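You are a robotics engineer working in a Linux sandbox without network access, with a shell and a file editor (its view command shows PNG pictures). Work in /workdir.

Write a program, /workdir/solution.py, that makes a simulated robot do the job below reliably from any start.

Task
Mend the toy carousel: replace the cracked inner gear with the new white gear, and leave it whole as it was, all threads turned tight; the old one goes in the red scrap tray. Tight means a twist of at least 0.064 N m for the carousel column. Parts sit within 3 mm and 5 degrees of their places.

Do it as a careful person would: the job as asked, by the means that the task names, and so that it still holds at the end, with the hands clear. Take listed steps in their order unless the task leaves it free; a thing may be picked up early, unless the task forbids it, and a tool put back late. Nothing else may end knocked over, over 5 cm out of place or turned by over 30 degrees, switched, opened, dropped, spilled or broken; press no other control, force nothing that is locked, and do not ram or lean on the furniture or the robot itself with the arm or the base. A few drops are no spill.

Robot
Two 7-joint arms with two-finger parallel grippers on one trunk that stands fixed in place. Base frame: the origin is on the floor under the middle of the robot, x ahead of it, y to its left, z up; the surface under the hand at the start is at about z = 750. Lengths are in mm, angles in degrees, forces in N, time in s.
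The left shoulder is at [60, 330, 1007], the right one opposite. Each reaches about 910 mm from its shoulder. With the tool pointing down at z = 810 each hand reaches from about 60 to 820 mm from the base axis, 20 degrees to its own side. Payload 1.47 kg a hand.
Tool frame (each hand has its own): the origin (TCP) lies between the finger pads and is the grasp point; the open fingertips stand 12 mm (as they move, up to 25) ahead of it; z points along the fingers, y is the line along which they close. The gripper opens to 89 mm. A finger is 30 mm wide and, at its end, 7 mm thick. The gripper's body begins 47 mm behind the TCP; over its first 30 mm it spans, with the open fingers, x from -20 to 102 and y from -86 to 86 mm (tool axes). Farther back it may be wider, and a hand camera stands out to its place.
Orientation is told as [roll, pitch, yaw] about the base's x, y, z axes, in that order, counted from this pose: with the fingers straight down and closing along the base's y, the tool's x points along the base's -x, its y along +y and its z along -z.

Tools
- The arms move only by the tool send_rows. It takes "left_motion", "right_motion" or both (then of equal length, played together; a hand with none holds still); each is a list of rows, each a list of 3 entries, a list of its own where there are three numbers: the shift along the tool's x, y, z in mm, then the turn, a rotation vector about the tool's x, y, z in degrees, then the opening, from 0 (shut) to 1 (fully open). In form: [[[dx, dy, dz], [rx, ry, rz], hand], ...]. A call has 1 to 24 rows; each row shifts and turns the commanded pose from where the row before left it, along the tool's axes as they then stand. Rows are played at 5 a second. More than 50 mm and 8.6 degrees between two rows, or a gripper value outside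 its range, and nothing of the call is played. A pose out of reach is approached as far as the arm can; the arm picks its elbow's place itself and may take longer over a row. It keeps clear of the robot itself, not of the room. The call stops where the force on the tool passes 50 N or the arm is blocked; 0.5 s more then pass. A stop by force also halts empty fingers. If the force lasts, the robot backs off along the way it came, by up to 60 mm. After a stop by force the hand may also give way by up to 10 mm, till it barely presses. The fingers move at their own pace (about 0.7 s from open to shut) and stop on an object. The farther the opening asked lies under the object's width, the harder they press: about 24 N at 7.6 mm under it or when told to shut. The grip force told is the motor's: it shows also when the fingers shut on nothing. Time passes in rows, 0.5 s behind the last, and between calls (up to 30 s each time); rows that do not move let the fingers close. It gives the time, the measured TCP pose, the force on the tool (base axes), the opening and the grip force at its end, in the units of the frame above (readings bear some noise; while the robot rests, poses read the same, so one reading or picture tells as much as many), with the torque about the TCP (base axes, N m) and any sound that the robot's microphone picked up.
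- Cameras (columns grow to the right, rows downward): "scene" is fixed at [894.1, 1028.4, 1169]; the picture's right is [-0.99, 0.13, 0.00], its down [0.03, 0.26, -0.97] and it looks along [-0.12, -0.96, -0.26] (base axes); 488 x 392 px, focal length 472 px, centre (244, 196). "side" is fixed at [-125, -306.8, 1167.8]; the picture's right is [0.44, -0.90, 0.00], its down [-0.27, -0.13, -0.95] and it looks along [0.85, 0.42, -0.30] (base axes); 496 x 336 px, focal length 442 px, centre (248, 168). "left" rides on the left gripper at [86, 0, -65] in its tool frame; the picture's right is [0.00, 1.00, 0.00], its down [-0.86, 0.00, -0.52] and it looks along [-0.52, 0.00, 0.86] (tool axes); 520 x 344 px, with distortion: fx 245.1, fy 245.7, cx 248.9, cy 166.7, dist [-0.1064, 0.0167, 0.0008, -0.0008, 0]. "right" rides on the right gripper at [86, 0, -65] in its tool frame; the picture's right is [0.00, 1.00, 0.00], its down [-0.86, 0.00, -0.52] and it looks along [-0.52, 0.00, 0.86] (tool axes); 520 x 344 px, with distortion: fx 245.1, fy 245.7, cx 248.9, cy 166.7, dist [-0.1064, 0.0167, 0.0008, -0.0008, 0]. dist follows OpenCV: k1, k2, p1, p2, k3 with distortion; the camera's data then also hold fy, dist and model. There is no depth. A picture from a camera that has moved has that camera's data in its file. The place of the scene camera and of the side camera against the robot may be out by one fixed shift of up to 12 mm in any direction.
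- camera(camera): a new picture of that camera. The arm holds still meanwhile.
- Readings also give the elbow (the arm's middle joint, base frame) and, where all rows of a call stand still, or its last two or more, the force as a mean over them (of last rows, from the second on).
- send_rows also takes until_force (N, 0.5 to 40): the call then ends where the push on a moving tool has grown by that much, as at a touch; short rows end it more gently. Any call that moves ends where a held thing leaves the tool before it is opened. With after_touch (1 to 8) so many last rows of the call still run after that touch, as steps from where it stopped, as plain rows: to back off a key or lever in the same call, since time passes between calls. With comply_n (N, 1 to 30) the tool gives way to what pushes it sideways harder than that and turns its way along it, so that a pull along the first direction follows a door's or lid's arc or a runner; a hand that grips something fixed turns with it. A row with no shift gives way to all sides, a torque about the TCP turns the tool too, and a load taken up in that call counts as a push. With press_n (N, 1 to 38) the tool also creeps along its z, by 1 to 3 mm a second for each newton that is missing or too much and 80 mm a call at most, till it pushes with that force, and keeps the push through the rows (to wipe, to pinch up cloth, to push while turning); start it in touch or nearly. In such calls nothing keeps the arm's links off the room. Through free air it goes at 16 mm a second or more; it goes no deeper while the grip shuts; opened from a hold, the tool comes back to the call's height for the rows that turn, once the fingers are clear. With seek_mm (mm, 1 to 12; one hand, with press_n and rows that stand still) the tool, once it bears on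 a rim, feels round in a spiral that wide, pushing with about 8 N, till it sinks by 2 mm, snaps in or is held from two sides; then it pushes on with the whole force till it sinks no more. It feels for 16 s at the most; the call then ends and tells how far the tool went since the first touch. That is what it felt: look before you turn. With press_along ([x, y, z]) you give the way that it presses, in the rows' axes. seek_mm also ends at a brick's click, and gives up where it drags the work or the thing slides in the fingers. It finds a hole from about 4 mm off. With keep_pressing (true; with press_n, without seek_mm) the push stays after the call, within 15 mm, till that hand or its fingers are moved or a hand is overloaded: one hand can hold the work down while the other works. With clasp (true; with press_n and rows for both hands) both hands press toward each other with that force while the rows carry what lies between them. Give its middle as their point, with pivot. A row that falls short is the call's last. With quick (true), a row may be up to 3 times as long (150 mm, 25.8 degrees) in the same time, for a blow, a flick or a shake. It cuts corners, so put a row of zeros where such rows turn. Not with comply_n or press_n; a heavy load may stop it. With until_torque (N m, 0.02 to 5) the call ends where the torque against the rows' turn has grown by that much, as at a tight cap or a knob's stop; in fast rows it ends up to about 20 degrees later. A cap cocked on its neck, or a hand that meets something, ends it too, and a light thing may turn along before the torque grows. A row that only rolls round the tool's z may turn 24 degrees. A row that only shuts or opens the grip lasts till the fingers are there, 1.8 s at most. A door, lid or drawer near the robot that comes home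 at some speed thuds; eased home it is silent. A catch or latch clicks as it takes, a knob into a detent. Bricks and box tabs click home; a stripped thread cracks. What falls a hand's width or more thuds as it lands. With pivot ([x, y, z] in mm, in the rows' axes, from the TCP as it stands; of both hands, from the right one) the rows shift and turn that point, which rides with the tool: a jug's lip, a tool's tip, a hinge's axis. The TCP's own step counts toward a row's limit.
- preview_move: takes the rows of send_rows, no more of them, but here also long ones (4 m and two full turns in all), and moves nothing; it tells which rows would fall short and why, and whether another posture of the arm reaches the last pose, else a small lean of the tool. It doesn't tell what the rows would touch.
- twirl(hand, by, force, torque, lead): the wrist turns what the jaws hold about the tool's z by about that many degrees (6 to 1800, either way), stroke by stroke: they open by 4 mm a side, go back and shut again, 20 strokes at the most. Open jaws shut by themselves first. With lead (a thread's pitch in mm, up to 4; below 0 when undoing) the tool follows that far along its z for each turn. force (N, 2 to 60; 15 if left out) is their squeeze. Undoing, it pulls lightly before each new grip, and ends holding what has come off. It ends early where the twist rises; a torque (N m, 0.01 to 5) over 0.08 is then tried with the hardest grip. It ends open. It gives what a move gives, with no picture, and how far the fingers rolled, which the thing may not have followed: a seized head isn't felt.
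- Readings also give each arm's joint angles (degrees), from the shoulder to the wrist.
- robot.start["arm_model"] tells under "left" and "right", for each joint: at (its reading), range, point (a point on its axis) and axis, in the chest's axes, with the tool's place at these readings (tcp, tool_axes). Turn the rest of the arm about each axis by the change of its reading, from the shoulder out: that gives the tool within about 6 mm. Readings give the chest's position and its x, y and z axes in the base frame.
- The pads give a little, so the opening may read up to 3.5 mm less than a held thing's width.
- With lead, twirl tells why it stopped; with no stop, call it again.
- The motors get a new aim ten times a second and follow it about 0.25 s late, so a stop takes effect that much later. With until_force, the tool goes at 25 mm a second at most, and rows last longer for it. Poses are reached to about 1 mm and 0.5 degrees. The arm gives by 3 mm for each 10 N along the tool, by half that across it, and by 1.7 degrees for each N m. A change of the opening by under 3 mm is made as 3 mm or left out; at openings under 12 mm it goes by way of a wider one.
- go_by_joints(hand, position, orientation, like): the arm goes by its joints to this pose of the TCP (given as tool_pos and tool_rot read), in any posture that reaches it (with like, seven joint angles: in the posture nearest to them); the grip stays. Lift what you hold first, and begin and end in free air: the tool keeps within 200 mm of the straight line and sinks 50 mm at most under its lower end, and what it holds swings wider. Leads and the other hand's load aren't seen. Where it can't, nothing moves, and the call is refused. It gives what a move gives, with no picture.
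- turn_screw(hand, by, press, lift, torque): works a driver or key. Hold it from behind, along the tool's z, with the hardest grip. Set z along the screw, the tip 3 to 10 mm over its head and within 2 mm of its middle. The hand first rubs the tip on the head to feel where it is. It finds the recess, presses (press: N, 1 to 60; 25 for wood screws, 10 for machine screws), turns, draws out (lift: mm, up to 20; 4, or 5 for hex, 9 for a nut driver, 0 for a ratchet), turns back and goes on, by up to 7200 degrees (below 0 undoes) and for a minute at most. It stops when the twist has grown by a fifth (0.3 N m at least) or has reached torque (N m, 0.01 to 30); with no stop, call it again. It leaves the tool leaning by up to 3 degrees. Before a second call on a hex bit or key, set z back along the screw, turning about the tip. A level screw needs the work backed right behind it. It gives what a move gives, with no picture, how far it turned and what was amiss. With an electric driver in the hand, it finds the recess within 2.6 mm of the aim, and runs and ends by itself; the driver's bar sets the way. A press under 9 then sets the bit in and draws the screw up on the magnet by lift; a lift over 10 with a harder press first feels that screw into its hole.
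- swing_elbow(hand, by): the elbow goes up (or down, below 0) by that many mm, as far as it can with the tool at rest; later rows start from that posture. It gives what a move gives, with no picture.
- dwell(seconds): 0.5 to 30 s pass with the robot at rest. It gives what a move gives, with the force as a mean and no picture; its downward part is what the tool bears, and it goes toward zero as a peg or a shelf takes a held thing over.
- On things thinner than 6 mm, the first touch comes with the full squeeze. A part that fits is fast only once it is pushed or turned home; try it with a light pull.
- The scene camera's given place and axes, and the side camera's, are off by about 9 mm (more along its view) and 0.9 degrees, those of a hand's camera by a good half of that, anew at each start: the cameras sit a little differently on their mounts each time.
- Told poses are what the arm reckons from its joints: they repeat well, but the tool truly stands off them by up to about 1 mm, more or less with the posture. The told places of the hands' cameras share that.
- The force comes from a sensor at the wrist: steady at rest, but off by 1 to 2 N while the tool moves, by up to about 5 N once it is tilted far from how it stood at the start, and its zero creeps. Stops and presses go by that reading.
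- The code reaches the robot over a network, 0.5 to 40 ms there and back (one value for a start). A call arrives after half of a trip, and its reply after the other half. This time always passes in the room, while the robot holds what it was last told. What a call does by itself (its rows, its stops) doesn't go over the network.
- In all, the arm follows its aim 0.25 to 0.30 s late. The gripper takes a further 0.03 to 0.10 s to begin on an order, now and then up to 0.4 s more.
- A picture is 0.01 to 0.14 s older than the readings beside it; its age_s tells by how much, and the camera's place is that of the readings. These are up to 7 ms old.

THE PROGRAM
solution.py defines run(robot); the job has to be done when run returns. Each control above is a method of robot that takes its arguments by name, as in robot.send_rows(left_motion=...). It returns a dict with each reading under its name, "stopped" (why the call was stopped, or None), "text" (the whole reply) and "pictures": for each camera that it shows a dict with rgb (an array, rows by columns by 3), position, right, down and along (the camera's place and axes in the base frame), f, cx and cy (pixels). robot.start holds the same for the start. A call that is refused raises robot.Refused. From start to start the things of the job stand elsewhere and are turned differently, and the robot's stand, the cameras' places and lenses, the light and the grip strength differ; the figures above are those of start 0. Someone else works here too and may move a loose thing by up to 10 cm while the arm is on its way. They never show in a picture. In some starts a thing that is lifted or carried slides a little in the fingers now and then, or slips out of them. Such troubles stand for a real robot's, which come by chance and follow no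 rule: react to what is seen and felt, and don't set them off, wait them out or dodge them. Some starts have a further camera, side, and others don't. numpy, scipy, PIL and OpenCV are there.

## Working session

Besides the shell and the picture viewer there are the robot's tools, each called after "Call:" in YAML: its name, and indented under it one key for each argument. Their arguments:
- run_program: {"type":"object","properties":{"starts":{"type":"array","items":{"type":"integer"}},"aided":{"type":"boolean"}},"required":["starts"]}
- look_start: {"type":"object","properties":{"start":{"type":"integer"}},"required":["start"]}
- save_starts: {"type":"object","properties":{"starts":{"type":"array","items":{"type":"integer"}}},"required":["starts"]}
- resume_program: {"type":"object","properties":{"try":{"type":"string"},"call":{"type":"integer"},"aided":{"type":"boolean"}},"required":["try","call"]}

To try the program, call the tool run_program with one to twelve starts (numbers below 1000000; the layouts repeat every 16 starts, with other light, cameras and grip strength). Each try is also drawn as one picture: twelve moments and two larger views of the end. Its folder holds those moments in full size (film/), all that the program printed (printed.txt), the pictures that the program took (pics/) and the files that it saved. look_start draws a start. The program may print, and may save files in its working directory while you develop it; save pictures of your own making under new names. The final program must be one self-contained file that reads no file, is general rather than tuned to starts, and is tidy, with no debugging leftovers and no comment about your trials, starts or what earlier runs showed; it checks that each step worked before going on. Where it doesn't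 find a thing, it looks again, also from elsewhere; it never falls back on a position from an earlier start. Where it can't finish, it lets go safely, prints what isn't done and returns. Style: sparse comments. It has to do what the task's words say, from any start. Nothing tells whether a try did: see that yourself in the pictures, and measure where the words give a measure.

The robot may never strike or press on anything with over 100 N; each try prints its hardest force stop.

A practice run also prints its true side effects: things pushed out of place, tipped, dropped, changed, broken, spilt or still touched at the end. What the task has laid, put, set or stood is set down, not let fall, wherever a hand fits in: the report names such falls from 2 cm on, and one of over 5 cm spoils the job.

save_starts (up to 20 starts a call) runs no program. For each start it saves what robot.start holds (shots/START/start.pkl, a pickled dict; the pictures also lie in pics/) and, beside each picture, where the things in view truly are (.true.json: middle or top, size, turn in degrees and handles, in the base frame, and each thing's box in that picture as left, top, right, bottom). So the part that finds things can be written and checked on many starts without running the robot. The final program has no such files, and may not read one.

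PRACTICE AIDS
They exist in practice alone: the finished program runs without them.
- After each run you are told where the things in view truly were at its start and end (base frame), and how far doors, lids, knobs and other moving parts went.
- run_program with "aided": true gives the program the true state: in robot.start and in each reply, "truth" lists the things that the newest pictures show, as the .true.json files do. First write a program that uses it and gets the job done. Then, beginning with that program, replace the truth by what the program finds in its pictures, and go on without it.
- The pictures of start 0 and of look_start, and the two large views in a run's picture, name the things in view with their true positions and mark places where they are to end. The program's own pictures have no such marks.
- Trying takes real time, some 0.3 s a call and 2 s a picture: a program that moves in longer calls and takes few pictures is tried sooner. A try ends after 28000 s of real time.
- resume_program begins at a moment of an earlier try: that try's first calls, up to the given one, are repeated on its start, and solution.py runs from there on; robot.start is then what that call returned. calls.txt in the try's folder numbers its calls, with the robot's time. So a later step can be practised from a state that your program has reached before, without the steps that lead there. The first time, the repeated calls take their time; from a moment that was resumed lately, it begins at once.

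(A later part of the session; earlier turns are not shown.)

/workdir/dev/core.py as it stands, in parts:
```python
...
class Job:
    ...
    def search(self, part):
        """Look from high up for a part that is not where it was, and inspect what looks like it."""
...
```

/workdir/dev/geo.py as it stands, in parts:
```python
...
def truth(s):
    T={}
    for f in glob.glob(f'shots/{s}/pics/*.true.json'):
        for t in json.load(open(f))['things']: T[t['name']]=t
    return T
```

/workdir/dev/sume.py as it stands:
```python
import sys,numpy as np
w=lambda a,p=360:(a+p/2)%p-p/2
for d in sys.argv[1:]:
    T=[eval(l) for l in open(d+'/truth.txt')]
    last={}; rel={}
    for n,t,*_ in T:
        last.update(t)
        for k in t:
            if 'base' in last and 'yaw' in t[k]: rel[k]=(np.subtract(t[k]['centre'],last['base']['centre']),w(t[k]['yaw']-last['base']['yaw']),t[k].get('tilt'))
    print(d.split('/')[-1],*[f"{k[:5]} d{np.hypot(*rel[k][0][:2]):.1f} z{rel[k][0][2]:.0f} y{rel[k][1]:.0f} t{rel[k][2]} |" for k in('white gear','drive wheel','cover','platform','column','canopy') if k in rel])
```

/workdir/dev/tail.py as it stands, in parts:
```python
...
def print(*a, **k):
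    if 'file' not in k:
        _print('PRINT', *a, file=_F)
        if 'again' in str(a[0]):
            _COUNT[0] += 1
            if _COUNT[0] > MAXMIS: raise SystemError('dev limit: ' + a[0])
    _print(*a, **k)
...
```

Call:
run_program:
  starts: [16,18,19,23,25,27,29,31,37,42]
  aided: true

```text
start 16: the program ran to its end; ended at 646 s after 524 calls; force stops 0; side effects: none; picture: runs/030_start16/film.png
truly, at the start (base frame, mm): carousel base middle [592.0, 6.0, 804.0], turned -122.0 degrees; white gear middle [806.0, 197.0, 766.0], turned -134.0 degrees; carousel cover middle [592.0, 6.0, 799.0], turned -122.0 degrees; horse platform middle [592.0, 6.0, 855.0], turned -122.0 degrees; striped canopy middle [592.0, 6.0, 941.0], turned -122.0 degrees; carousel column middle [592.0, 6.0, 888.0], turned -122.0 degrees; scrap tray top [498.0, -185.0, 754.0], turned -160.0 degrees; red scrap tray middle [498.0, -185.0, 759.0], turned -160.0 degrees
truly, at the end (base frame, mm): carousel base middle [594.0, 4.0, 804.0], turned -124.0 degrees; carousel cover middle [593.0, 4.0, 799.0], turned -125.0 degrees; horse platform middle [593.0, 5.0, 855.0], turned -125.0 degrees; striped canopy middle [593.0, 5.0, 941.0], turned -62.0 degrees; carousel column middle [594.0, 4.0, 888.0], turned 59.0 degrees; cracked inner gear middle [498.0, -186.0, 766.0], turned -50.0 degrees; scrap tray top [498.0, -185.0, 754.0], turned -160.0 degrees
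truly, parts that move: drive stick turns from 0 (shut) to 25 (open) degrees: -0 at the start, -0 to -0 on the way, -0 at the end; front wheels turns from 0 (shut) to 360 (open) degrees: 0 at the start, 0 to 0 on the way, 0 at the end; rear wheels turns from 0 (shut) to 360 (open) degrees: 0 at the start, 0 to 0 on the way, 0 at the end

start 18: the program ran to its end; ended at 695 s after 550 calls; force stops 0; side effects: none; picture: runs/030_start18/film.png
truly, at the start (base frame, mm): carousel base middle [656.0, 107.0, 804.0], turned -131.0 degrees; white gear middle [874.0, 251.0, 766.0], turned -107.0 degrees; carousel cover middle [656.0, 107.0, 799.0], turned -131.0 degrees; horse platform middle [656.0, 107.0, 855.0], turned -131.0 degrees; striped canopy middle [656.0, 107.0, 941.0], turned -131.0 degrees; carousel column middle [656.0, 107.0, 888.0], turned -131.0 degrees; scrap tray top [608.0, -82.0, 754.0], turned -143.0 degrees
truly, at the end (base frame, mm): carousel base middle [662.0, 115.0, 804.0], turned -120.0 degrees; white gear middle [645.0, 83.0, 782.0], turned -38.0 degrees; carousel cover middle [662.0, 115.0, 799.0], turned -120.0 degrees; horse platform middle [663.0, 115.0, 855.0], turned -103.0 degrees; striped canopy middle [663.0, 115.0, 941.0], turned -131.0 degrees; carousel column middle [662.0, 115.0, 888.0], turned 59.0 degrees; cracked inner gear middle [607.0, -83.0, 766.0], turned 144.0 degrees; scrap tray top [608.0, -82.0, 754.0], turned -143.0 degrees
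truly, parts that move: drive stick turns from 0 (shut) to 25 (open) degrees: -0 at the start, -0 to -0 on the way, -0 at the end; front wheels turns from 0 (shut) to 360 (open) degrees: 0 at the start, 0 to 0 on the way, 0 at the end; rear wheels turns from 0 (shut) to 360 (open) degrees: 0 at the start, 0 to 0 on the way, 0 at the end

start 19: the program ran to its end; ended at 632 s after 506 calls; force stops 0; side effects: none; picture: runs/030_start19/film.png
truly, at the start (base frame, mm): carousel base middle [665.0, 94.0, 804.0], turned -154.0 degrees; white gear middle [824.0, 240.0, 766.0], turned -150.0 degrees; carousel cover middle [665.0, 94.0, 799.0], turned -154.0 degrees; horse platform middle [665.0, 94.0, 855.0], turned -154.0 degrees; striped canopy middle [665.0, 94.0, 941.0], turned -154.0 degrees; carousel column middle [665.0, 94.0, 888.0], turned -154.0 degrees; scrap tray top [500.0, -36.0, 754.0], turned -141.0 degrees; red scrap tray middle [500.0, -36.0, 759.0], turned -141.0 degrees
truly, at the end (base frame, mm): carousel base middle [667.0, 93.0, 804.0], turned -154.0 degrees; white gear middle [634.0, 77.0, 782.0], turned -88.0 degrees; carousel cover middle [667.0, 94.0, 799.0], turned -153.0 degrees; horse platform middle [667.0, 94.0, 855.0], turned -154.0 degrees; striped canopy middle [667.0, 93.0, 941.0], turned -154.0 degrees; carousel column middle [667.0, 93.0, 888.0], turned 28.0 degrees; cracked inner gear middle [499.0, -35.0, 766.0], turned 140.0 degrees; scrap tray top [500.0, -36.0, 754.0], turned -141.0 degrees
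truly, parts that move: drive stick turns from 0 (shut) to 25 (open) degrees: -0 at the start, -0 to -0 on the way, -0 at the end; rear wheels turns from 0 (shut) to 360 (open) degrees: 0 at the start, 0 to 0 on the way, 0 at the end; front wheels turns from 0 (shut) to 360 (open) degrees: 0 at the start, 0 to 0 on the way, 0 at the end

start 23: the program ran to its end; ended at 627 s after 493 calls; force stops 0; side effects: none; picture: runs/030_start23/film.png
truly, at the start (base frame, mm): carousel base middle [676.0, 140.0, 804.0], turned -107.0 degrees; white gear middle [773.0, 334.0, 766.0], turned -83.0 degrees; carousel cover middle [676.0, 140.0, 799.0], turned -107.0 degrees; horse platform middle [676.0, 140.0, 855.0], turned -107.0 degrees; striped canopy middle [676.0, 140.0, 941.0], turned -107.0 degrees; carousel column middle [676.0, 140.0, 888.0], turned -107.0 degrees; scrap tray top [683.0, -107.0, 754.0], turned -93.0 degrees
truly, at the end (base frame, mm): carousel base middle [673.0, 139.0, 804.0], turned -106.0 degrees; carousel cover middle [672.0, 139.0, 799.0], turned -106.0 degrees; horse platform middle [673.0, 139.0, 855.0], turned -107.0 degrees; striped canopy middle [673.0, 140.0, 941.0], turned -107.0 degrees; carousel column middle [673.0, 139.0, 889.0], turned 78.0 degrees; cracked inner gear middle [678.0, -104.0, 766.0], turned -51.0 degrees; scrap tray top [683.0, -107.0, 754.0], turned -93.0 degrees
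truly, parts that move: drive stick turns from 0 (shut) to 25 (open) degrees: -0 at the start, -0 to -0 on the way, -0 at the end; front wheels turns from 0 (shut) to 360 (open) degrees: 0 at the start, 0 to 0 on the way, 0 at the end; rear wheels turns from 0 (shut) to 360 (open) degrees: 0 at the start, 0 to 0 on the way, 0 at the end

start 25: the program ran to its end; ended at 603 s after 499 calls; force stops 0; side effects: none; picture: runs/030_start25/film.png
truly, at the start (base frame, mm): carousel base middle [649.0, 51.0, 804.0], turned -128.0 degrees; white gear middle [797.0, 170.0, 766.0], turned -107.0 degrees; carousel cover middle [649.0, 51.0, 799.0], turned -128.0 degrees; horse platform middle [649.0, 51.0, 855.0], turned -128.0 degrees; striped canopy middle [649.0, 51.0, 941.0], turned -128.0 degrees; carousel column middle [649.0, 51.0, 888.0], turned -128.0 degrees; scrap tray top [426.0, -102.0, 754.0], turned -166.0 degrees; red scrap tray middle [426.0, -102.0, 759.0], turned -166.0 degrees
truly, at the end (base frame, mm): carousel base middle [652.0, 51.0, 804.0], turned -130.0 degrees; carousel cover middle [652.0, 51.0, 799.0], turned -131.0 degrees; horse platform middle [652.0, 51.0, 855.0], turned -131.0 degrees; striped canopy middle [652.0, 51.0, 941.0], turned -127.0 degrees; carousel column middle [652.0, 51.0, 889.0], turned 54.0 degrees; cracked inner gear middle [425.0, -101.0, 766.0], turned 129.0 degrees; scrap tray top [426.0, -102.0, 754.0], turned -166.0 degrees
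truly, parts that move: drive stick turns from 0 (shut) to 25 (open) degrees: -0 at the start, -0 to -0 on the way, -0 at the end; rear wheels turns from 0 (shut) to 360 (open) degrees: 0 at the start, 0 to 0 on the way, 0 at the end; front wheels turns from 0 (shut) to 360 (open) degrees: 0 at the start, 0 to 0 on the way, 0 at the end

start 27: the program ran to its end; ended at 660 s after 523 calls; force stops 0; side effects: none; picture: runs/030_start27/film.png
truly, at the start (base frame, mm): carousel base middle [574.0, 15.0, 804.0], turned 179.0 degrees; white gear middle [833.0, 119.0, 766.0], turned -132.0 degrees; carousel cover middle [574.0, 15.0, 799.0], turned 179.0 degrees; horse platform middle [574.0, 15.0, 855.0], turned 179.0 degrees; striped canopy middle [574.0, 15.0, 941.0], turned 179.0 degrees; carousel column middle [574.0, 15.0, 888.0], turned 179.0 degrees; scrap tray top [473.0, -240.0, 754.0], turned -131.0 degrees; red scrap tray middle [473.0, -240.0, 759.0], turned -131.0 degrees
truly, at the end (base frame, mm): carousel base middle [576.0, 12.0, 804.0], turned 172.0 degrees; white gear middle [540.0, 17.0, 782.0], turned -123.0 degrees; carousel cover middle [576.0, 11.0, 799.0], turned 172.0 degrees; horse platform middle [576.0, 12.0, 855.0], turned 171.0 degrees; striped canopy middle [576.0, 12.0, 941.0], turned 179.0 degrees; carousel column middle [576.0, 12.0, 889.0], turned -24.0 degrees; cracked inner gear middle [472.0, -239.0, 766.0], turned 126.0 degrees; scrap tray top [473.0, -240.0, 754.0], turned -131.0 degrees
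truly, parts that move: front wheels turns from 0 (shut) to 360 (open) degrees: 0 at the start, 0 to 0 on the way, 0 at the end; rear wheels turns from 0 (shut) to 360 (open) degrees: 0 at the start, 0 to 0 on the way, 0 at the end; drive stick turns from 0 (shut) to 25 (open) degrees: -0 at the start, -0 to -0 on the way, -0 at the end

start 29: the program ran to its end; ended at 636 s after 517 calls; force stops 0; side effects: none; picture: runs/030_start29/film.png
truly, at the start (base frame, mm): carousel base middle [417.0, 387.0, 804.0], turned -143.0 degrees; white gear middle [477.0, 621.0, 766.0], turned -115.0 degrees; carousel cover middle [417.0, 387.0, 799.0], turned -143.0 degrees; horse platform middle [417.0, 387.0, 855.0], turned -143.0 degrees; striped canopy middle [417.0, 387.0, 941.0], turned -143.0 degrees; carousel column middle [417.0, 387.0, 888.0], turned -143.0 degrees; scrap tray top [534.0, 119.0, 754.0], turned -92.0 degrees; blue spares dish middle [477.0, 621.0, 759.0], turned -115.0 degrees; red scrap tray middle [534.0, 119.0, 759.0], turned -92.0 degrees; artificial plant middle [683.0, 484.0, 781.0], turned -129.0 degrees
truly, at the end (base frame, mm): carousel base middle [415.0, 391.0, 804.0], turned -138.0 degrees; white gear middle [387.0, 367.0, 782.0], turned -112.0 degrees; carousel cover middle [414.0, 390.0, 799.0], turned -137.0 degrees; horse platform middle [415.0, 391.0, 855.0], turned -138.0 degrees; striped canopy middle [415.0, 391.0, 941.0], turned -143.0 degrees; carousel column middle [415.0, 391.0, 888.0], turned 63.0 degrees; cracked inner gear middle [532.0, 120.0, 766.0], turned 156.0 degrees; scrap tray top [534.0, 119.0, 754.0], turned -92.0 degrees; blue spares dish middle [477.0, 621.0, 759.0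], turned -115.0 degrees
truly, parts that move: drive stick turns from 0 (shut) to 25 (open) degrees: -0 at the start, -0 to -0 on the way, -0 at the end; rear wheels turns from 0 (shut) to 360 (open) degrees: 0 at the start, 0 to 0 on the way, 0 at the end; front wheels turns from 0 (shut) to 360 (open) degrees: 0 at the start, 0 to 0 on the way, 0 at the end
the cover slipped out of the fingers; trying again

start 31: the program ran to its end; ended at 613 s after 525 calls; force stops 0; side effects: none; picture: runs/030_start31/film.png
truly, at the start (base frame, mm): carousel base middle [468.0, 378.0, 804.0], turned -113.0 degrees; white gear middle [463.0, 651.0, 766.0], turned -92.0 degrees; carousel cover middle [468.0, 378.0, 799.0], turned -113.0 degrees; horse platform middle [468.0, 378.0, 855.0], turned -113.0 degrees; striped canopy middle [468.0, 378.0, 941.0], turned -113.0 degrees; carousel column middle [468.0, 378.0, 888.0], turned -113.0 degrees; scrap tray top [478.0, 125.0, 754.0], turned -87.0 degrees; blue spares dish middle [463.0, 651.0, 759.0], turned -92.0 degrees; red scrap tray middle [478.0, 125.0, 759.0], turned -87.0 degrees; artificial plant middle [683.0, 484.0, 781.0], turned -129.0 degrees
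truly, at the end (base frame, mm): carousel base middle [467.0, 378.0, 804.0], turned -112.0 degrees; carousel cover middle [466.0, 378.0, 799.0], turned -108.0 degrees; horse platform middle [467.0, 378.0, 855.0], turned -113.0 degrees; striped canopy middle [467.0, 378.0, 941.0], turned -113.0 degrees; carousel column middle [467.0, 378.0, 888.0], turned 88.0 degrees; cracked inner gear middle [477.0, 125.0, 766.0], turned 154.0 degrees; scrap tray top [478.0, 125.0, 754.0], turned -87.0 degrees; blue spares dish middle [463.0, 651.0, 759.0], turned -92.0 degrees
truly, parts that move: drive stick turns from 0 (shut) to 25 (open) degrees: -0 at the start, -0 to -0 on the way, -0 at the end; rear wheels turns from 0 (shut) to 360 (open) degrees: 0 at the start, 0 to 0 on the way, 0 at the end; front wheels turns from 0 (shut) to 360 (open) degrees: 0 at the start, 0 to 0 on the way, 0 at the end; pink box lid turns from 0 (shut) to 115 (open) degrees: -0 at the start, -0 to -0 on the way, -0 at the end
the drive wheel slipped out of the fingers; trying again

start 37: the program ran to its end; ended at 642 s after 516 calls; force stops 0; side effects: none; picture: runs/030_start37/film.png
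truly, at the start (base frame, mm): carousel base middle [647.0, 126.0, 804.0], turned -132.0 degrees; white gear middle [759.0, 356.0, 766.0], turned -75.0 degrees; carousel cover middle [647.0, 126.0, 799.0], turned -132.0 degrees; horse platform middle [647.0, 126.0, 855.0], turned -132.0 degrees; striped canopy middle [647.0, 126.0, 941.0], turned -132.0 degrees; carousel column middle [647.0, 126.0, 888.0], turned -132.0 degrees; scrap tray top [697.0, -118.0, 754.0], turned -51.0 degrees
truly, at the end (base frame, mm): carousel base middle [649.0, 126.0, 804.0], turned -121.0 degrees; carousel cover middle [648.0, 126.0, 799.0], turned -121.0 degrees; horse platform middle [649.0, 126.0, 855.0], turned -122.0 degrees; striped canopy middle [649.0, 127.0, 941.0], turned -132.0 degrees; carousel column middle [649.0, 126.0, 888.0], turned 49.0 degrees; cracked inner gear middle [694.0, -117.0, 766.0], turned 145.0 degrees; scrap tray top [697.0, -118.0, 754.0], turned -51.0 degrees
truly, parts that move: drive stick turns from 0 (shut) to 25 (open) degrees: -0 at the start, -0 to -0 on the way, -0 at the end; rear wheels turns from 0 (shut) to 360 (open) degrees: 0 at the start, 0 to 0 on the way, 0 at the end; front wheels turns from 0 (shut) to 360 (open) degrees: 0 at the start, 0 to 0 on the way, 0 at the end
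the canopy slipped out of the fingers; trying again

start 42: the program ran to its end; ended at 736 s after 547 calls; force stops 0; side effects: none; picture: runs/030_start42/film.png
truly, at the start (base frame, mm): carousel base middle [674.0, -14.0, 804.0], turned -121.0 degrees; white gear middle [862.0, 73.0, 766.0], turned -125.0 degrees; carousel cover middle [674.0, -14.0, 799.0], turned -121.0 degrees; horse platform middle [674.0, -14.0, 855.0], turned -121.0 degrees; striped canopy middle [674.0, -14.0, 941.0], turned -121.0 degrees; carousel column middle [674.0, -14.0, 888.0], turned -121.0 degrees; scrap tray top [595.0, -237.0, 754.0], turned -145.0 degrees; red scrap tray middle [595.0, -237.0, 759.0], turned -145.0 degrees
truly, at the end (base frame, mm): carousel base middle [674.0, -13.0, 804.0], turned -123.0 degrees; white gear middle [655.0, -44.0, 782.0], turned -97.0 degrees; carousel cover middle [674.0, -13.0, 799.0], turned -123.0 degrees; horse platform middle [675.0, -14.0, 855.0], turned -127.0 degrees; striped canopy middle [674.0, -14.0, 941.0], turned -120.0 degrees; carousel column middle [674.0, -13.0, 888.0], turned 57.0 degrees; cracked inner gear middle [594.0, -237.0, 766.0], turned -170.0 degrees; scrap tray top [595.0, -237.0, 754.0], turned -145.0 degrees
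truly, parts that move: drive stick turns from 0 (shut) to 25 (open) degrees: -0 at the start, -0 to -0 on the way, -0 at the end; rear wheels turns from 0 (shut) to 360 (open) degrees: 0 at the start, 0 to 0 on the way, 0 at the end; front wheels turns from 0 (shut) to 360 (open) degrees: 0 at the start, 0 to 0 on the way, 0 at the end
```

```bash
cd /workdir; python dev/sumr.py runs/030_* | sed 's/|rem:/|r:/g; s/|fit:/|f:/g' | grep -v '^$'; python dev/sume.py runs/030_* | cut -c1-200
```

```text
030_start16 |r:cano@33 |r:colu@56 rg9 |r:plat@148 |r:cove@172 |r:driv@200 d-1.8/0.87 |scr:crac@225 |f:whit@258 roll |f:driv@316 |f:cove@342 |f:plat@369 |f:colu@394 rg6 snug(.10 .12 .11 .10 .12 .21 n17) B[1,-1,-3] |f:cano@497 
030_start18 |r:cano@33 |r:colu@67 rg9 |r:plat@162 |r:cove@184 |r:driv@207 |scr:crac@232 |f:whit@266 roll |f:driv@322 seek826 |f:cove@352 |f:plat@379 seek854 |f:colu@412 seek918 rg6 snug(.11 .11 .07 .10 .09 .20 n20) B[7,10,10] |f:cano@519 
030_start19 |r:cano@33 |r:colu@57 rg9 |r:plat@148 |r:cove@171 |r:driv@196 |scr:crac@219 |f:whit@250 seek802 |f:driv@303 |f:cove@329 |f:plat@353 seek854 |f:colu@378 rg6 snug(.11 .11 .10 .11 .14 .37 n19) |f:cano@482 
030_start23 |r:cano@33 d1.8/0.93 |r:colu@54 rg9 |r:plat@150 |r:cove@173 |r:driv@198 |scr:crac@224 |f:whit@259 |f:driv@285 seek826 B[-3,0,0] |f:cove@316 |f:plat@342 |f:colu@368 rg6 snug(.11 .11 .13 .11 .13 .12 n15) |f:cano@464 
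030_start25 |r:cano@33 |r:colu@54 rg9 |r:plat@145 |r:cove@167 |r:driv@189 |scr:crac@211 |f:whit@246 seek802 |f:driv@294 |f:cove@323 |f:plat@347 |f:colu@372 rg6 snug(.10 .11 .11 .11 .12 .12 n15) B[3,1,-2] |f:cano@469 
030_start27 |r:cano@33 |r:colu@57 rg9 |r:plat@154 |r:cove@179 |r:driv@204 |scr:crac@227 |f:whit@264 seek803 |f:driv@318 seek827 |f:cove@347 |f:plat@374 seek877 seek854 |f:colu@407 rg6 snug(.09 .12 .11 .11 .13 .12 n14) B[3,-3,-7] |f:cano@497 
030_start29 |r:cano@32 |r:colu@56 rg9 d4.1/0.83 |r:plat@152 |r:cove@174 |r:driv@199 |scr:crac@224 |f:whit@255 seek803 |f:driv@282 seek827 |f:cove@313 "the cover slipped out of the fingers" search |f:plat@363 |f:colu@391 seek918 rg6 snug(.04 .03 .04 -.14 n4) snug(.10 .10 .10 .10 .09 .38 n7) B[-2,4,5] |f:cano@487 
030_start31 |r:cano@32 |r:colu@53 rg9 |r:plat@151 |r:cove@176 |r:driv@204 "the drive wheel slipped out of the fingers" |scr:crac@245 |f:whit@280 roll |f:driv@318 |f:cove@345 |f:plat@370 |f:colu@396 rg6 snug(.10 .11 .03 .11 .12 .30 n16) |f:cano@495 
030_start37 |r:cano@33 |r:colu@54 rg9 B[4,-1,12] |r:plat@151 |r:cove@173 |r:driv@198 |scr:crac@223 |f:whit@257 |f:driv@286 seek827 B[-4,2,0] |f:cove@317 |f:plat@340 |f:colu@368 seek918 rg6 snug(.09 .10 .10 .10 .10 .27 n21) |f:cano@469 "the canopy slipped out of the fingers" search 
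030_start42 |r:cano@65 |r:colu@86 rg9 |r:plat@172 |r:cove@195 |r:driv@220 |scr:crac@245 |f:whit@279 seek802 |f:driv@335 seek825 |f:cove@365 |f:plat@394 seek854 |f:colu@421 rg5 snug(.01 .00 .01 .00 n4) rg1 snug(.11 .10 .10 .11 .19 .36 n17) |f:cano@520 
030_start16 white d36.1 z-22 y-116 t0 | drive d1.0 z-7 y-1 t0 | cover d1.0 z-5 y-1 t0 | platf d1.4 z51 y-1 t0 | colum d0.0 z84 y-177 t0 | canop d1.4 z137 y62 t0 |
030_start18 white d36.2 z-22 y82 t0 | drive d0.0 z-7 y2 t0 | cover d0.0 z-5 y0 t0 | platf d1.0 z51 y17 t0 | colum d0.0 z84 y179 t0 | canop d1.0 z137 y-11 t0 |
030_start19 white d36.7 z-22 y66 t0 | drive d0.0 z-7 y1 t0 | cover d1.0 z-5 y1 t0 | platf d1.0 z51 y0 t0 | colum d0.0 z84 y-178 t0 | canop d0.0 z137 y0 t0 |
030_start23 white d36.4 z-22 y7 t0 | drive d1.0 z-7 y-3 t0 | cover d1.0 z-5 y0 t0 | platf d0.0 z51 y-1 t0 | colum d0.0 z85 y-176 t0 | canop d1.0 z137 y-1 t0 |
030_start25 white d36.9 z-22 y109 t0 | drive d0.0 z-7 y2 t0 | cover d0.0 z-5 y-1 t0 | platf d0.0 z51 y-1 t0 | colum d0.0 z85 y-176 t0 | canop d0.0 z137 y3 t0 |
030_start27 white d36.3 z-22 y65 t0 | drive d1.0 z-7 y1 t0 | cover d1.0 z-5 y0 t0 | platf d0.0 z51 y-1 t0 | colum d0.0 z85 y164 t0 | canop d0.0 z137 y7 t0 |
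030_start29 white d36.9 z-22 y26 t0 | drive d1.0 z-7 y1 t0 | cover d1.4 z-5 y1 t0 | platf d0.0 z51 y0 t0 | colum d0.0 z84 y-159 t0 | canop d0.0 z137 y-5 t0 |
030_start31 white d35.5 z-22 y56 t0 | drive d1.0 z-7 y-5 t0 | cover d1.0 z-5 y4 t0 | platf d0.0 z51 y-1 t0 | colum d0.0 z84 y-160 t0 | canop d0.0 z137 y-1 t0 |
030_start37 white d36.4 z-22 y-167 t0 | drive d0.0 z-7 y-12 t0 | cover d1.0 z-5 y0 t0 | platf d0.0 z51 y-1 t0 | colum d0.0 z84 y170 t0 | canop d1.0 z137 y-11 t0 |
030_start42 white d36.4 z-22 y26 t0 | drive d0.0 z-7 y4 t0 | cover d0.0 z-5 y0 t0 | platf d1.4 z51 y-4 t0 | colum d0.0 z84 y-180 t0 | canop d1.0 z137 y3 t0 |
```

```bash
cd /workdir && cat > dev/sums.py <<'E'
import sys,re
for d in sys.argv[1:]:
    cur='';tw=[];out=[];pre=''
    for l in open(d+'/log.txt'):
        if l.startswith('> '): cur=l
        m=re.search(r'T\[\S+ \S+ (\S+)\] w\S+ f(\S+)',l)
        if m and 'until_torque' in l: pre=m[1]
        if cur.startswith('> snug') and m and float(m[2])>5 and 'until' not in l: tw.append(f'{float(m[1])*100:.0f}'); f=m[2]
        elif tw: out.append(f'({float(pre)*100:.0f}) '+' '.join(tw)+f' f{f}'); tw=[]
    print(d.split('/')[-1][-7:],' || '.join(out))
E
python dev/sums.py runs/030_* runs/029_* runs/022_*; awk '/> tighten/{f=1} /=== fit canopy/{f=0} f' runs/030_start18/log.txt | grep -v spot | cut -c1-135 | head -48
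```

```text
start16 (-6) 6 6 7 8 8 8 9 9 11 9 9 10 12 11 10 12 21 f27.9
start18 (-5) 4 4 5 4 6 6 7 7 8 8 9 8 10 10 11 11 7 10 9 20 f27.8
start19 (-8) 6 4 6 6 7 8 8 8 9 10 9 10 10 11 11 10 11 14 37 f21.2
start23 (-5) 7 7 8 8 9 9 9 9 11 11 11 13 11 13 12 f24.0
start25 (-5) 6 7 6 8 7 9 9 9 9 10 11 11 11 12 12 f25.0
start27 (6) 6 7 5 9 7 9 9 10 9 12 11 11 13 12 f27.9
start29 (-14) 4 3 4 f27.2 || (-14) 10 10 10 10 10 9 38 f27.5
start31 (-8) 7 7 9 8 8 10 10 11 11 11 10 11 3 11 12 30 f27.5
start37 (-5) 5 4 5 4 6 6 7 5 8 7 8 9 10 9 10 9 10 10 10 10 27 f28.2
start42 (0) 1 0 1 f27.9 || (-6) 8 9 9 11 10 11 10 11 11 12 10 11 10 10 11 19 36 f27.8
start63 (-4) 6 7 7 7 7 9 8 9 10 9 12 12 f28.0
start70 (-7) 5 5 7 5 8 6 7 2 8 8 10 9 11 11 11 10 10 11 10 15 28 f21.8
start39 (1) 2 3 3 f28.4 || (2) 3 2 2 f27.8 || (1) 1 3 1 f27.9 || (2) 1 3 3 f27.4 || (-4) 6 7 7 8 8 10 10 10 10 10 10 11 12 13 f27.9
start49 (-4) 6 5 7 6 8 7 8 8 9 9 10 11 11 12 11 13 11 12 12 f28.1
start50 (-6) 5 5 6 7 7 6 8 7 9 8 10 8 10 12 12 f28.2
start53 (0) 3 2 2 f28.2 || (-6) 8 10 9 9 10 10 11 12 10 13 12 f27.9
start55 (-6) 7 7 6 8 6 9 6 10 10 10 8 12 11 12 13 f27.8
start58 (2) 1 2 3 f27.8 || (-3) 8 9 8 9 11 11 11 12 12 f28.0
start60 (-5) 6 7 6 8 7 9 8 9 10 10 10 10 12 9 12 10 11 27 f27.7
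start61 (-5) 5 5 6 6 6 5 6 8 8 10 8 10 10 12 11 13 11 11 9 11 11 36 f27.7
start62 (-6) 8 8 8 7 9 10 10 11 12 10 12 12 f25.7
start63 (-4) 6 6 7 7 8 7 9 8 9 9 11 12 11 12 11 13 11 12 11 12 13 f27.7
start68 (-5) 9 7 8 6 10 9 10 9 11 9 11 11 12 11 12 11 12 12 f21.9
start70 
> tighten
#442 t573 l10 until_torque=0.05 press_n=3 p[663.7 116.5 917.7] r[0.0 -0.7 50.3] F[2.6 2.1 2.0] T[-0.270 -0.070 0.000] w29.7 f27.7  
> column_holds
#443 t574 l1  p[663.2 116.5 917.8] r[0.0 -0.8 50.0] F[2.6 1.8 0.1] T[-0.150 -0.150 0.000] w29.7 f27.8  
#444 t575 l1  p[662.3 116.8 918.0] r[0.2 -0.8 50.0] F[1.3 1.9 -1.0] T[-0.110 -0.110 0.000] w29.7 f27.8  
#445 t576 l1  p[661.7 117.1 918.1] r[0.3 -0.8 50.0] F[1.1 2.2 -2.4] T[-0.040 -0.180 0.000] w29.7 f27.5  
#446 t576 l1  p[661.4 116.6 918.3] r[0.4 -0.9 50.1] F[0.2 2.3 -5.2] T[0.080 -0.190 0.000] w29.7 f27.9  
#447 t577 l1  p[661.5 114.5 917.9] r[0.0 -0.7 50.0] F[-0.5 0.0 -8.4] T[-0.040 0.030 -0.020] w29.7 f28.3  
> regrip
#448 t579 l1  p[661.8 115.3 917.3] r[0.0 -0.2 50.1] F[-0.7 0.1 0.0] T[-0.030 -0.090 -0.010] w47.5 f0.1  
#449 t582 l11  p[662.0 114.6 920.9] r[0.6 0.3 -89.4] F[-0.7 -0.1 -0.2] T[-0.010 -0.090 -0.010] w47.5 f0.0  
#450 t583 l1  p[661.9 114.7 919.7] r[0.6 0.3 -89.4] F[-0.6 0.2 -0.1] T[-0.050 -0.090 -0.010] w47.5 f0.0  
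#451 pic left
   see column True [662.3 114.7 849.9 -19.0] moved 0.9 ERR [0.3 -0.3] true [662.0, 115.0, 892.0] yaw -167.0 tilt 0
#452 t584 l1  p[661.9 114.7 919.5] r[0.1 0.2 -89.4] F[-0.4 0.1 -0.1] T[-0.030 -0.070 -0.010] w47.5 f0.0  
#453 t584 l1  p[662.0 114.7 919.8] r[0.1 0.2 -89.4] F[-0.5 0.1 -0.1] T[-0.020 -0.070 -0.010] w47.5 f0.0  
#454 t585 l1  p[661.9 114.9 920.2] r[0.2 -0.2 -89.7] F[-2.0 0.6 0.0] T[-0.140 -0.120 0.000] w29.7 f28.1  
#455 t588 l11 until_torque=0.05 press_n=3 p[661.9 114.5 919.7] r[0.2 -0.1 50.1] F[-1.2 0.8 1.5] T[0.000 -0.040 -0.030] w29.7 f27.8  
> regrip
#456 t590 l1  p[662.4 114.3 918.4] r[0.2 0.0 50.1] F[-0.7 0.1 -0.1] T[-0.010 -0.100 -0.010] w48.4 f0.1  
#457 t592 l11  p[662.3 115.1 918.4] r[0.1 -0.1 -89.5] F[-0.7 0.0 0.0] T[-0.010 -0.100 -0.010] w48.4 f0.1  
#458 t593 l1  p[662.5 115.0 918.3] r[0.0 -0.1 -89.5] F[-0.4 0.3 -0.3] T[-0.050 -0.050 -0.020] w48.4 f0.2  
#459 pic left
   see column True [662.5 114.6 849.4 120.6] moved 0.7 ERR [0.5 -0.4] true [662.0, 115.0, 891.0] yaw -27.0 tilt 0
#460 t594 l1  p[662.5 115.0 918.4] r[0.0 -0.1 -89.5] F[-0.4 0.2 -0.2] T[-0.020 -0.050 -0.020] w48.4 f0.1  
#461 t595 l1  p[662.7 113.9 918.2] r[0.0 -0.1 -90.0] F[-0.6 0.0 -0.1] T[-0.010 -0.080 -0.010] w48.4 f0.1  
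#462 t596 l1  p[662.5 114.8 918.3] r[0.0 0.4 -89.5] F[-0.5 0.1 0.1] T[-0.020 -0.070 0.000] w48.4 f0.1  
#463 t597 l1  p[662.0 114.7 918.4] r[0.0 0.4 -89.5] F[-2.7 0.3 0.3] T[-0.040 -0.050 -0.010] w29.7 f28.3  
#464 t600 l10 until_torque=0.05 press_n=3 p[661.9 114.4 917.7] r[0.0 0.0 50.3] F[-2.5 0.6 2.6] T[-0.030 0.030 0.000] w29.7 f28.3  
> regrip
#465 t600 l1  p[662.1 114.5 915.7] r[0.0 0.0 50.2] F[-0.6 0.1 -0.1] T[-0.030 -0.080 -0.010] w47.5 f0.1  
#466 t603 l11  p[662.7 114.5 915.8] r[-0.2 0.2 -89.3] F[-0.5 -0.1 -0.3] T[0.000 -0.070 -0.010] w47.5 f0.0  
#467 t604 l1  p[662.5 114.8 915.5] r[-0.2 0.2 -89.5] F[-0.6 0.1 -0.1] T[-0.020 -0.090 0.000] w47.5 f0.2  
#468 pic left
   see column True [662.4 114.7 848.7 -99.4] moved 0.2 ERR [0.4 -0.3] true [662.0, 115.0, 891.0] yaw 112.0 tilt 0
#469 t605 l1  p[662.2 114.8 915.5] r[-0.3 0.2 -89.5] F[-1.8 0.3 0.3] T[-0.010 -0.060 -0.010] w29.9 f28.1  
#470 t608 l11 until_torque=0.05 press_n=3 p[661.9 114.8 914.8] r[-0.1 -0.1 50.4] F[-1.1 0.6 1.8] T[-0.040 -0.070 -0.020] w29.9 f28.1  
> regrip
#471 t609 l1  p[662.1 114.6 913.8] r[0.2 -0.5 50.4] F[-0.6 0.1 -0.1] T[-0.020 -0.090 -0.010] w47.5 f0.1  
#472 t612 l10  p[662.3 115.3 913.6] r[0.1 0.0 -89.4] F[-0.6 0.1 0.0] T[-0.020 -0.090 -0.010] w48.0 f0.1  
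#473 t613 l1  p[662.3 115.3 913.5] r[0.1 0.1 -89.7] F[-0.5 0.0 -0.2] T[-0.010 -0.070 -0.020] w47.5 f0.0  
#474 pic left
   see column True [662.3 114.8 848.1 40.7] moved 0.3 ERR [0.3 -0.2] true [662.0, 115.0, 890.0] yaw -108.0 tilt 0
#475 t614 l1  p[662.3 114.2 913.5] r[0.1 0.1 -89.7] F[-0.7 0.0 0.0] T[-0.010 -0.100 -0.020] w47.5 f0.0  
#476 t614 l1  p[662.6 115.4 913.2] r[0.0 0.1 -89.7] F[-0.5 0.1 -0.1] T[-0.030 -0.070 -0.010] w47.5 f0.1  
#477 t615 l1  p[661.7 114.3 913.2] r[0.0 0.1 -89.7] F[-0.7 -0.2 -0.2] T[0.030 -0.090 0.000] w47.5 f0.1  
#478 t616 l1  p[662.1 114.2 913.4] r[0.0 0.1 -89.7] F[-0.2 0.5 0.2] T[-0.020 -0.080 -0.010] w29.9 f27.8  
#479 t619 l11 until_torque=0.05 press_n=3 p[662.4 114.9 913.0] r[0.1 0.0 50.1] F[-2.2 2.3 1.6] T[0.000 -0.060 0.000] w29.9 f27.6  
```

```bash
cd /workdir && cat > dev/lb.py <<'E'
import sys,re
d,a,b=sys.argv[1],int(sys.argv[2]),int(sys.argv[3])
T={t[0]:t[1] for t in map(eval,open(d+'/truth.txt'))}; n=0
for l in open(d+'/log.txt'):
    m=re.match(r'#(\d+)',l)
    if m: n=int(m[1])
    if a<=n<=b and 'spot' not in l:
        l=l.rstrip().replace('STOP TOUCH as was asked','TOUCH')
        if ' pic' in l and m: l+=' '+' '.join(f"{k[:4]}{t['centre']}{t['yaw']:.0f}/{t['tilt']}" for k,t in T[n].items() if k in sys.argv[4:] and 'yaw' in t).replace('.0','')
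        print(l[:175])
E
python dev/lb.py runs/030_start18 393 412 base platform cover; python dev/lb.py runs/030_start18 428 442 base platform column
```

```text
#393 pic left plat[729, 298, 781]-129/0 cove[654, 105, 799]-129/0 base[655, 105, 804]-130/0
   see platform True [728.5 297.7 750.1 50.8] moved 0.1 ERR [-0.5 -0.3] true [729.0, 298.0, 781.0] yaw -129.0 tilt 0
#394 t502 l1  p[728.8 297.8 781.1] r[0.0 0.1 -174.2] F[-0.8 -0.1 0.1] T[0.020 -0.010 0.000] w31.9 f28.0
#395 t504 l3  p[728.5 297.9 804.6] r[0.0 0.0 -174.2] F[-0.8 0.1 -1.7] T[-0.010 -0.110 -0.010] w31.9 f27.8
> line_up platform
#396 t505 l3  p[728.7 298.2 913.0] r[0.0 0.1 -174.2] F[-1.0 0.3 -1.3] T[-0.050 -0.160 0.000] w31.9 f27.7
#397 t507 l8  p[617.3 89.8 913.2] r[0.2 -0.1 -157.8] F[-0.5 0.0 -1.6] T[0.000 -0.070 -0.010] w31.9 f28.4
#398 t508 l1  p[617.4 89.6 913.2] r[0.2 -0.1 -157.7] F[-0.7 0.2 -1.6] T[-0.020 -0.100 0.000] w31.9 f28.2
#399 pic left plat[618, 90, 914]-113/0 cove[654, 105, 799]-129/0 base[655, 105, 804]-130/0
   INHAND platform true-model(tool) [1.0 -0.1 -0.3] tilt 0 model lean 0.2
   drop -0.3 match 0.67
   still_there True
#400 t510 l2  p[654.5 104.7 897.0] r[0.2 0.0 -157.7] F[-0.8 0.0 -1.4] T[0.000 -0.140 -0.010] w31.9 f28.0
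#401 t510 l1  p[653.5 103.6 896.6] r[-0.3 0.1 -157.2] F[-0.8 -0.3 -1.7] T[0.020 -0.100 -0.020] w31.9 f28.1
#402 t511 l1  p[654.7 105.9 897.0] r[0.2 -0.1 -157.7] F[-0.4 0.2 -1.6] T[-0.040 -0.060 0.000] w31.9 f28.0
#403 t512 l1  p[653.2 104.5 896.3] r[0.1 -0.1 -157.7] F[-0.6 0.1 -1.7] T[-0.010 -0.090 0.000] w31.9 f27.9
> slide_on platform
#404 t514 l17 until_force=3 p[654.4 104.1 877.6] r[0.0 0.0 -157.4] F[0.2 0.0 -0.2] T[-0.040 -0.150 0.000] w31.9 f27.7 TOUCH; the commanded pose now lies on the
#405 t515 l10 until_force=3 p[654.0 104.2 877.6] r[0.0 0.2 -157.3] F[-0.9 0.5 0.3] T[-0.010 -0.110 0.000] w31.9 f28.0 TOUCH; the commanded pose now lies on the
#406 t520 l2 press_n=6 seek_mm=2 p[655.3 105.2 854.8] r[-0.1 -0.2 -157.3] F[-1.1 0.0 0.2] T[-0.040 -0.070 -0.010] w31.9 f27.8 STOP it sank and bears again, or is held from two
#407 t521 l3 until_force=3 p[655.3 105.1 854.8] r[-0.1 -0.2 -157.3] F[-0.6 0.1 0.0] T[-0.030 -0.090 -0.010] w31.9 f28.1 TOUCH; the commanded pose now lies on the
#408 t522 l1  p[655.3 105.2 854.8] r[-0.1 -0.2 -157.3] F[-0.4 0.2 -0.1] T[-0.030 -0.050 -0.010] w50.4 f0.1
#409 t523 l1  p[655.1 105.4 878.5] r[-0.2 -0.3 -157.3] F[-0.6 0.1 -0.4] T[-0.010 -0.080 0.000] w50.4 f0.0
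#410 t524 l1  p[654.9 105.2 903.5] r[0.4 -0.4 -157.3] F[-0.9 0.3 -0.2] T[-0.050 -0.130 -0.010] w50.4 f0.0
#411 t524 l1  p[655.1 105.3 904.4] r[0.4 -0.4 -157.3] F[-0.6 0.0 -0.2] T[0.000 -0.090 -0.010] w50.4 f0.1
#412 pic left plat[655, 106, 855]-113/0 cove[654, 105, 799]-129/0 base[655, 105, 804]-130/0
   height_over 0.1 score 0.73
   see platform True [654.6 104.8 823.8 69.9] moved 0.3 ERR [-0.4 -1.2] true [655.0, 106.0, 855.0] yaw -113.0 tilt 0
=== fit column at call 412
> fetch column
> grasp column
> hover column
#428 t545 l8  p[654.1 103.8 978.3] r[-0.1 0.0 -91.0] F[-0.8 0.0 -1.3] T[0.010 -0.090 -0.010] w29.7 f27.6
#429 t546 l2  p[654.8 103.2 949.1] r[-0.1 0.0 -91.0] F[-0.7 0.0 -0.6] T[-0.010 -0.100 0.000] w29.7 f28.2
#430 t547 l1  p[654.8 103.5 949.4] r[0.0 0.0 -91.0] F[-0.8 0.1 -0.5] T[-0.010 -0.120 0.000] w29.7 f27.9
#431 pic left colu[655, 105, 925]51/0 plat[655, 106, 855]-113/0 base[655, 105, 804]-130/0
   INHAND column true-model(tool) [0.6 0.2 -1.3] tilt 0 model lean 0.0
   drop -0.5 match 0.76
   see platform True [655.0 104.6 823.7 66.3] moved 0.4 ERR [-0.0 -1.4] true [655.0, 106.0, 855.0] yaw -113.0 tilt 0
#432 t548 l1  p[655.2 104.0 933.8] r[0.0 0.0 -90.5] F[-0.6 0.0 -0.6] T[0.000 -0.090 0.000] w29.7 f28.3
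#433 t549 l1  p[655.3 103.5 933.1] r[0.0 0.0 -91.0] F[-0.6 0.0 -0.5] T[-0.010 -0.090 0.000] w29.7 f27.8
#434 t550 l1  p[654.1 103.4 934.2] r[0.0 0.0 -90.5] F[-0.6 0.1 -0.6] T[-0.020 -0.080 -0.010] w29.7 f27.8
#435 t550 l1  p[655.5 103.7 934.0] r[0.0 0.0 -91.0] F[-0.7 -0.1 -0.6] T[0.010 -0.100 -0.010] w29.7 f28.0
> slide_on column
#436 t552 l8 until_force=3 p[655.6 104.5 925.6] r[0.0 0.0 -91.0] F[-0.4 0.1 -0.6] T[-0.020 -0.050 0.010] w29.7 f27.9 TOUCH; the commanded pose now lies on the
#437 t553 l5 until_force=3 p[655.6 103.9 925.3] r[-0.1 -0.1 -91.0] F[-1.0 -0.2 -0.5] T[-0.050 -0.090 -0.010] w29.7 f27.3 TOUCH; the commanded pose now lies on the
#438 t554 l1  p[655.8 104.2 925.7] r[0.0 -0.1 -91.0] F[-1.0 -0.1 -0.5] T[-0.040 -0.080 -0.010] w29.7 f27.7
#439 pic left colu[656, 106, 900]51/0 plat[655, 106, 855]-113/0 base[655, 105, 804]-130/0
   INHAND column true-model(tool) [0.9 0.2 0.0] tilt 0 model lean 0.1
   drop -0.5 match 0.80
#440 t569 l2 press_n=6 seek_mm=4 p[660.6 114.9 918.3] r[0.7 0.6 -91.4] F[3.8 -3.5 5.3] T[-0.140 0.040 0.000] w29.7 f28.0
#441 t570 l3 until_force=3 p[662.2 114.6 917.3] r[0.2 0.8 -91.6] F[1.9 -0.4 -0.5] T[0.030 0.020 -0.020] w29.7 f28.0 TOUCH; the commanded pose now lies on the
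> tighten
#442 t573 l10 until_torque=0.05 press_n=3 p[663.7 116.5 917.7] r[0.0 -0.7 50.3] F[2.6 2.1 2.0] T[-0.270 -0.070 0.000] w29.7 f27.7
> column_holds
```

```bash
cd /workdir && cat > dev/sumk.py <<'E'
import sys,re,numpy as np
for d in sys.argv[1:]:
    prev=None;cur=''
    for l in open(d+'/log.txt'):
        if l.startswith('> slide_on'): cur=l.split()[2]
        m=re.match(r'#(\d+) t(\d+) .*p\[(.*?)\] r.*F\[(.*?)\]',l)
        if m:
            p=np.array(m[3].split(),float)
            if 'seek_mm' in l: print(d.split('/')[-1].replace('start',''),cur[:5],'#'+m[1],'s'+re.search(r'seek_mm=(\d)',l)[1],f'{int(m[2])-prev[0]}s',np.round(p-prev[1],1),f'z{p[2]:.0f}','' if 'sank' in l else l.split('STOP')[-1][:40].strip() if 'STOP' in l else 'NOSTOP')
            prev=(int(m[2]),p)
E
python dev/sumk.py runs/030_* runs/029_* runs/022_* runs/021_* | sort -k2,2 -s
```

```text
030_18 colum #440 s4 15s [ 4.8 10.7 -7.4] z918 NOSTOP
030_29 colum #419 s4 18s [-1.8  3.5 -7.8] z918 NOSTOP
030_37 colum #393 s4 3s [-0.4  1.1 -7.4] z919 
022_68 colum #449 s4 7s [-1.2  0.9 -8.2] z932 
022_61 cover #346 s2 5s [  0.   -1.9 -19.7] z831 
030_18 drive #346 s2 14s [ -1.3   0.7 -76.6] z826 
030_23 drive #310 s2 23s [ -1.4   0.6 -76.6] z826 NOSTOP
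030_27 drive #341 s2 9s [  1.7   0.3 -76.5] z827 
030_29 drive #307 s2 10s [  0.    1.4 -76.5] z827 
030_37 drive #311 s2 23s [ -4.2   2.3 -75.7] z828 NOSTOP
030_42 drive #359 s2 10s [  0.1  -1.  -76.4] z826 
029_63 drive #307 s2 10s [  1.4  -0.3 -76.5] z828 
029_70 drive #363 s2 9s [  0.9  -0.6 -76.4] z826 
022_49 drive #314 s2 11s [ -1.2  -0.1 -76.4] z826 NOSTOP
022_50 drive #328 s2 8s [ -0.7  -0.5 -76.5] z824 
022_55 drive #318 s2 10s [  0.6   0.1 -76.8] z826 
022_60 drive #311 s2 11s [  0.5   1.7 -76.7] z826 
022_61 drive #314 s2 11s [ -0.5  -1.1 -76.5] z827 NOSTOP
022_63 drive #342 s2 9s [  0.7  -0.2 -76.6] z826 
022_68 drive #358 s2 9s [  1.2   1.3 -76.5] z827 
022_70 drive #360 s2 10s [ -1.8   0.3 -76.7] z825 
021_26 drive #374 s2 9s [  0.7  -0.9 -76.6] z827 
021_32 drive #332 s2 18s [ -0.9   1.1 -76.5] z825 
021_36 drive #370 s2 10s [  0.6   0.7 -76.4] z826 
021_38 drive #373 s2 18s [  1.3  -0.3 -76.8] z827 
021_40 drive #334 s2 9s [  1.   -0.1 -76.9] z829 
021_41 drive #336 s2 11s [ -1.4  -1.  -76.8] z826 
021_44 drive #327 s2 8s [  1.1   0.1 -76.7] z834 
030_18 platf #406 s2 5s [  1.3   1.  -22.8] z855 
030_19 platf #372 s2 4s [ -1.1  -0.2 -22.8] z855 
030_27 platf #399 s2 17s [ 1.1  0.1 -0.2] z878 NOSTOP
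030_27 platf #401 s2 8s [ -2.3   1.5 -22.9] z855 
030_42 platf #415 s2 18s [  0.3  -1.  -22.6] z855 
029_63 platf #362 s2 6s [ -1.3  -1.3 -23.1] z855 
022_39 platf #353 s2 15s [ -0.7  -1.2 -22.9] z854 
022_49 platf #366 s2 5s [ -0.1  -1.5 -22.7] z855 
022_50 platf #381 s2 6s [ -0.8  -1.3 -22.5] z855 
022_53 platf #358 s2 17s [ 1.3  0.5 -0.1] z879 NOSTOP
022_53 platf #360 s2 7s [ -1.3   0.9 -22.5] z857 
022_55 platf #373 s2 10s [ -0.8   1.  -22.7] z855 
022_58 platf #417 s2 18s [ -0.7  -2.2 -20.5] z856 
022_60 platf #372 s2 9s [ -0.1  -0.9 -22.7] z857 
022_61 platf #374 s2 7s [ -1.    0.1 -23. ] z855 
022_63 platf #399 s2 12s [  2.3   0.4 -22.7] z855 
022_68 platf #415 s2 6s [  0.6  -1.4 -22.6] z855 
021_26 platf #429 s2 5s [  0.7   0.7 -22.6] z856 
021_32 platf #389 s2 5s [  1.4   0.8 -22.6] z855 
021_35 platf #428 s2 4s [ -0.4  -0.8 -22.7] z856 
021_36 platf #427 s2 10s [ -1.3   2.5 -22.9] z855 
021_43 platf #392 s2 6s [  0.7   1.1 -22.8] z856 
030_19 white #297 s4 6s [ -1.9  -0.8 -22.1] z803 
030_25 white #288 s4 6s [ -1.8  -1.7 -22. ] z803 
030_27 white #312 s4 8s [ -2.4   1.  -22. ] z803 
030_29 white #276 s4 5s [ -1.5  -0.7 -21.6] z804 
030_42 white #329 s4 7s [ -1.2  -3.4 -21.8] z802 
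029_63 white #275 s4 8s [ -3.3  -0.3 -20.2] z803 
029_70 white #334 s4 7s [ -0.9  -2.1 -22.1] z803 
022_53 white #273 s4 6s [ -0.6  -1.8 -21.8] z804 
022_60 white #281 s4 5s [ -0.7  -1.8 -22.1] z803 
022_61 white #283 s4 5s [ -1.9  -1.1 -21.9] z804 
022_62 white #294 s4 4s [ -0.4  -0.3 -20.3] z802 
022_68 white #329 s4 7s [ -2.3  -1.7 -22.2] z803 
021_35 white #305 s4 11s [ -2.   -0.1 -20.3] z803 
021_36 white #332 s4 5s [ -2.1  -0.3 -22. ] z803 
021_40 white #303 s4 6s [ -3.4  -0.3 -22.2] z803 
021_44 white #299 s4 8s [ -3.4  -2.5 -20.3] z804 
```

```bash
cd /workdir && python dev/lb.py runs/030_start37 58 140 base | grep -E "pic|l10|l11|holds" | cut -c1-125 | head -50
```

```text
#58 pic left base[647, 126, 804]-132/0
#60 t86 l11 until_force=4 p[646.5 126.1 914.8] r[-0.2 0.0 140.8] F[0.1 0.2 0.3] T[-0.010 0.020 0.000] w49.9 f0.1
#62 pic left base[647, 126, 804]-132/0
#70 pic left base[647, 126, 804]-132/0
#74 t98 l10  p[649.4 123.8 916.2] r[0.3 -0.3 -89.2] F[2.9 -4.4 0.7] T[-0.030 -0.020 -0.020] w29.9 f27.8
#76 t103 l10  p[648.5 126.7 915.3] r[-0.4 -0.1 51.0] F[0.5 -0.5 0.4] T[0.080 0.070 -0.010] w47.5 f0.0
#78 pic left base[650, 125, 804]-128/0
#83 t109 l10  p[650.0 123.6 915.5] r[0.1 -0.1 -88.8] F[-3.0 -0.3 2.3] T[-0.020 0.060 -0.010] w29.7 f27.8
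#85 t113 l11  p[650.0 124.0 914.9] r[-0.1 -0.2 50.4] F[-0.1 -0.2 0.6] T[0.040 0.000 -0.010] w47.5 f0.1
#87 pic left base[650, 125, 804]-128/0
#92 t120 l10  p[650.9 123.5 916.6] r[0.2 -0.3 -88.6] F[1.5 -3.6 1.3] T[-0.040 0.070 0.000] w29.7 f28.0
#94 t125 l11  p[650.7 125.1 915.6] r[-0.1 0.3 50.9] F[-0.1 0.6 0.9] T[-0.060 -0.030 -0.010] w48.4 f0.1
#96 pic left base[652, 124, 804]-126/0
#100 t131 l10  p[647.8 125.5 915.7] r[0.1 -0.1 -88.8] F[2.9 -1.2 1.0] T[0.070 0.020 -0.020] w29.7 f27.6
#102 t135 l10  p[647.0 126.6 914.7] r[-0.1 -0.2 50.8] F[-0.4 -0.6 0.2] T[0.100 -0.050 -0.010] w47.5 f0.0
#104 pic left base[648, 127, 804]-125/0
#109 t142 l10  p[648.0 126.2 915.6] r[0.1 -0.1 -89.4] F[-0.3 0.1 2.9] T[-0.020 0.040 0.010] w29.9 f27.9
#111 t145 l10  p[647.8 126.3 915.1] r[0.1 0.0 50.7] F[-0.1 0.1 0.6] T[-0.010 0.000 -0.010] w47.5 f0.0
#113 pic left base[648, 127, 804]-125/0
#118 t152 l10  p[649.3 124.4 916.2] r[0.4 -0.3 -89.0] F[2.3 -3.5 0.4] T[-0.020 0.010 -0.030] w29.9 f27.5
#120 t157 l11  p[648.8 126.5 914.3] r[0.0 0.1 50.7] F[-0.1 0.3 0.2] T[-0.050 -0.020 -0.010] w47.5 f0.1
#122 pic left base[651, 125, 804]-120/0
#125 t162 l10  p[651.0 124.7 915.1] r[0.0 -0.2 -88.7] F[-0.2 0.3 0.3] T[-0.010 0.010 -0.010] w29.7 f27.6
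#127 t166 l11  p[651.3 125.3 914.5] r[-0.3 0.1 50.7] F[0.1 -0.2 0.3] T[0.040 0.010 0.000] w47.5 f0.1
#129 pic left base[651, 125, 804]-120/0
#131 t170 l10  p[650.9 124.1 914.9] r[-0.1 -0.1 -89.0] F[-1.2 -1.0 0.5] T[-0.070 0.090 0.000] w29.7 f28.3
#133 t174 l10  p[651.2 125.0 915.0] r[-0.2 -0.1 50.7] F[0.3 -0.1 0.2] T[0.020 0.040 0.000] w48.4 f0.0
#135 pic left base[651, 125, 804]-120/0
> column_holds
```

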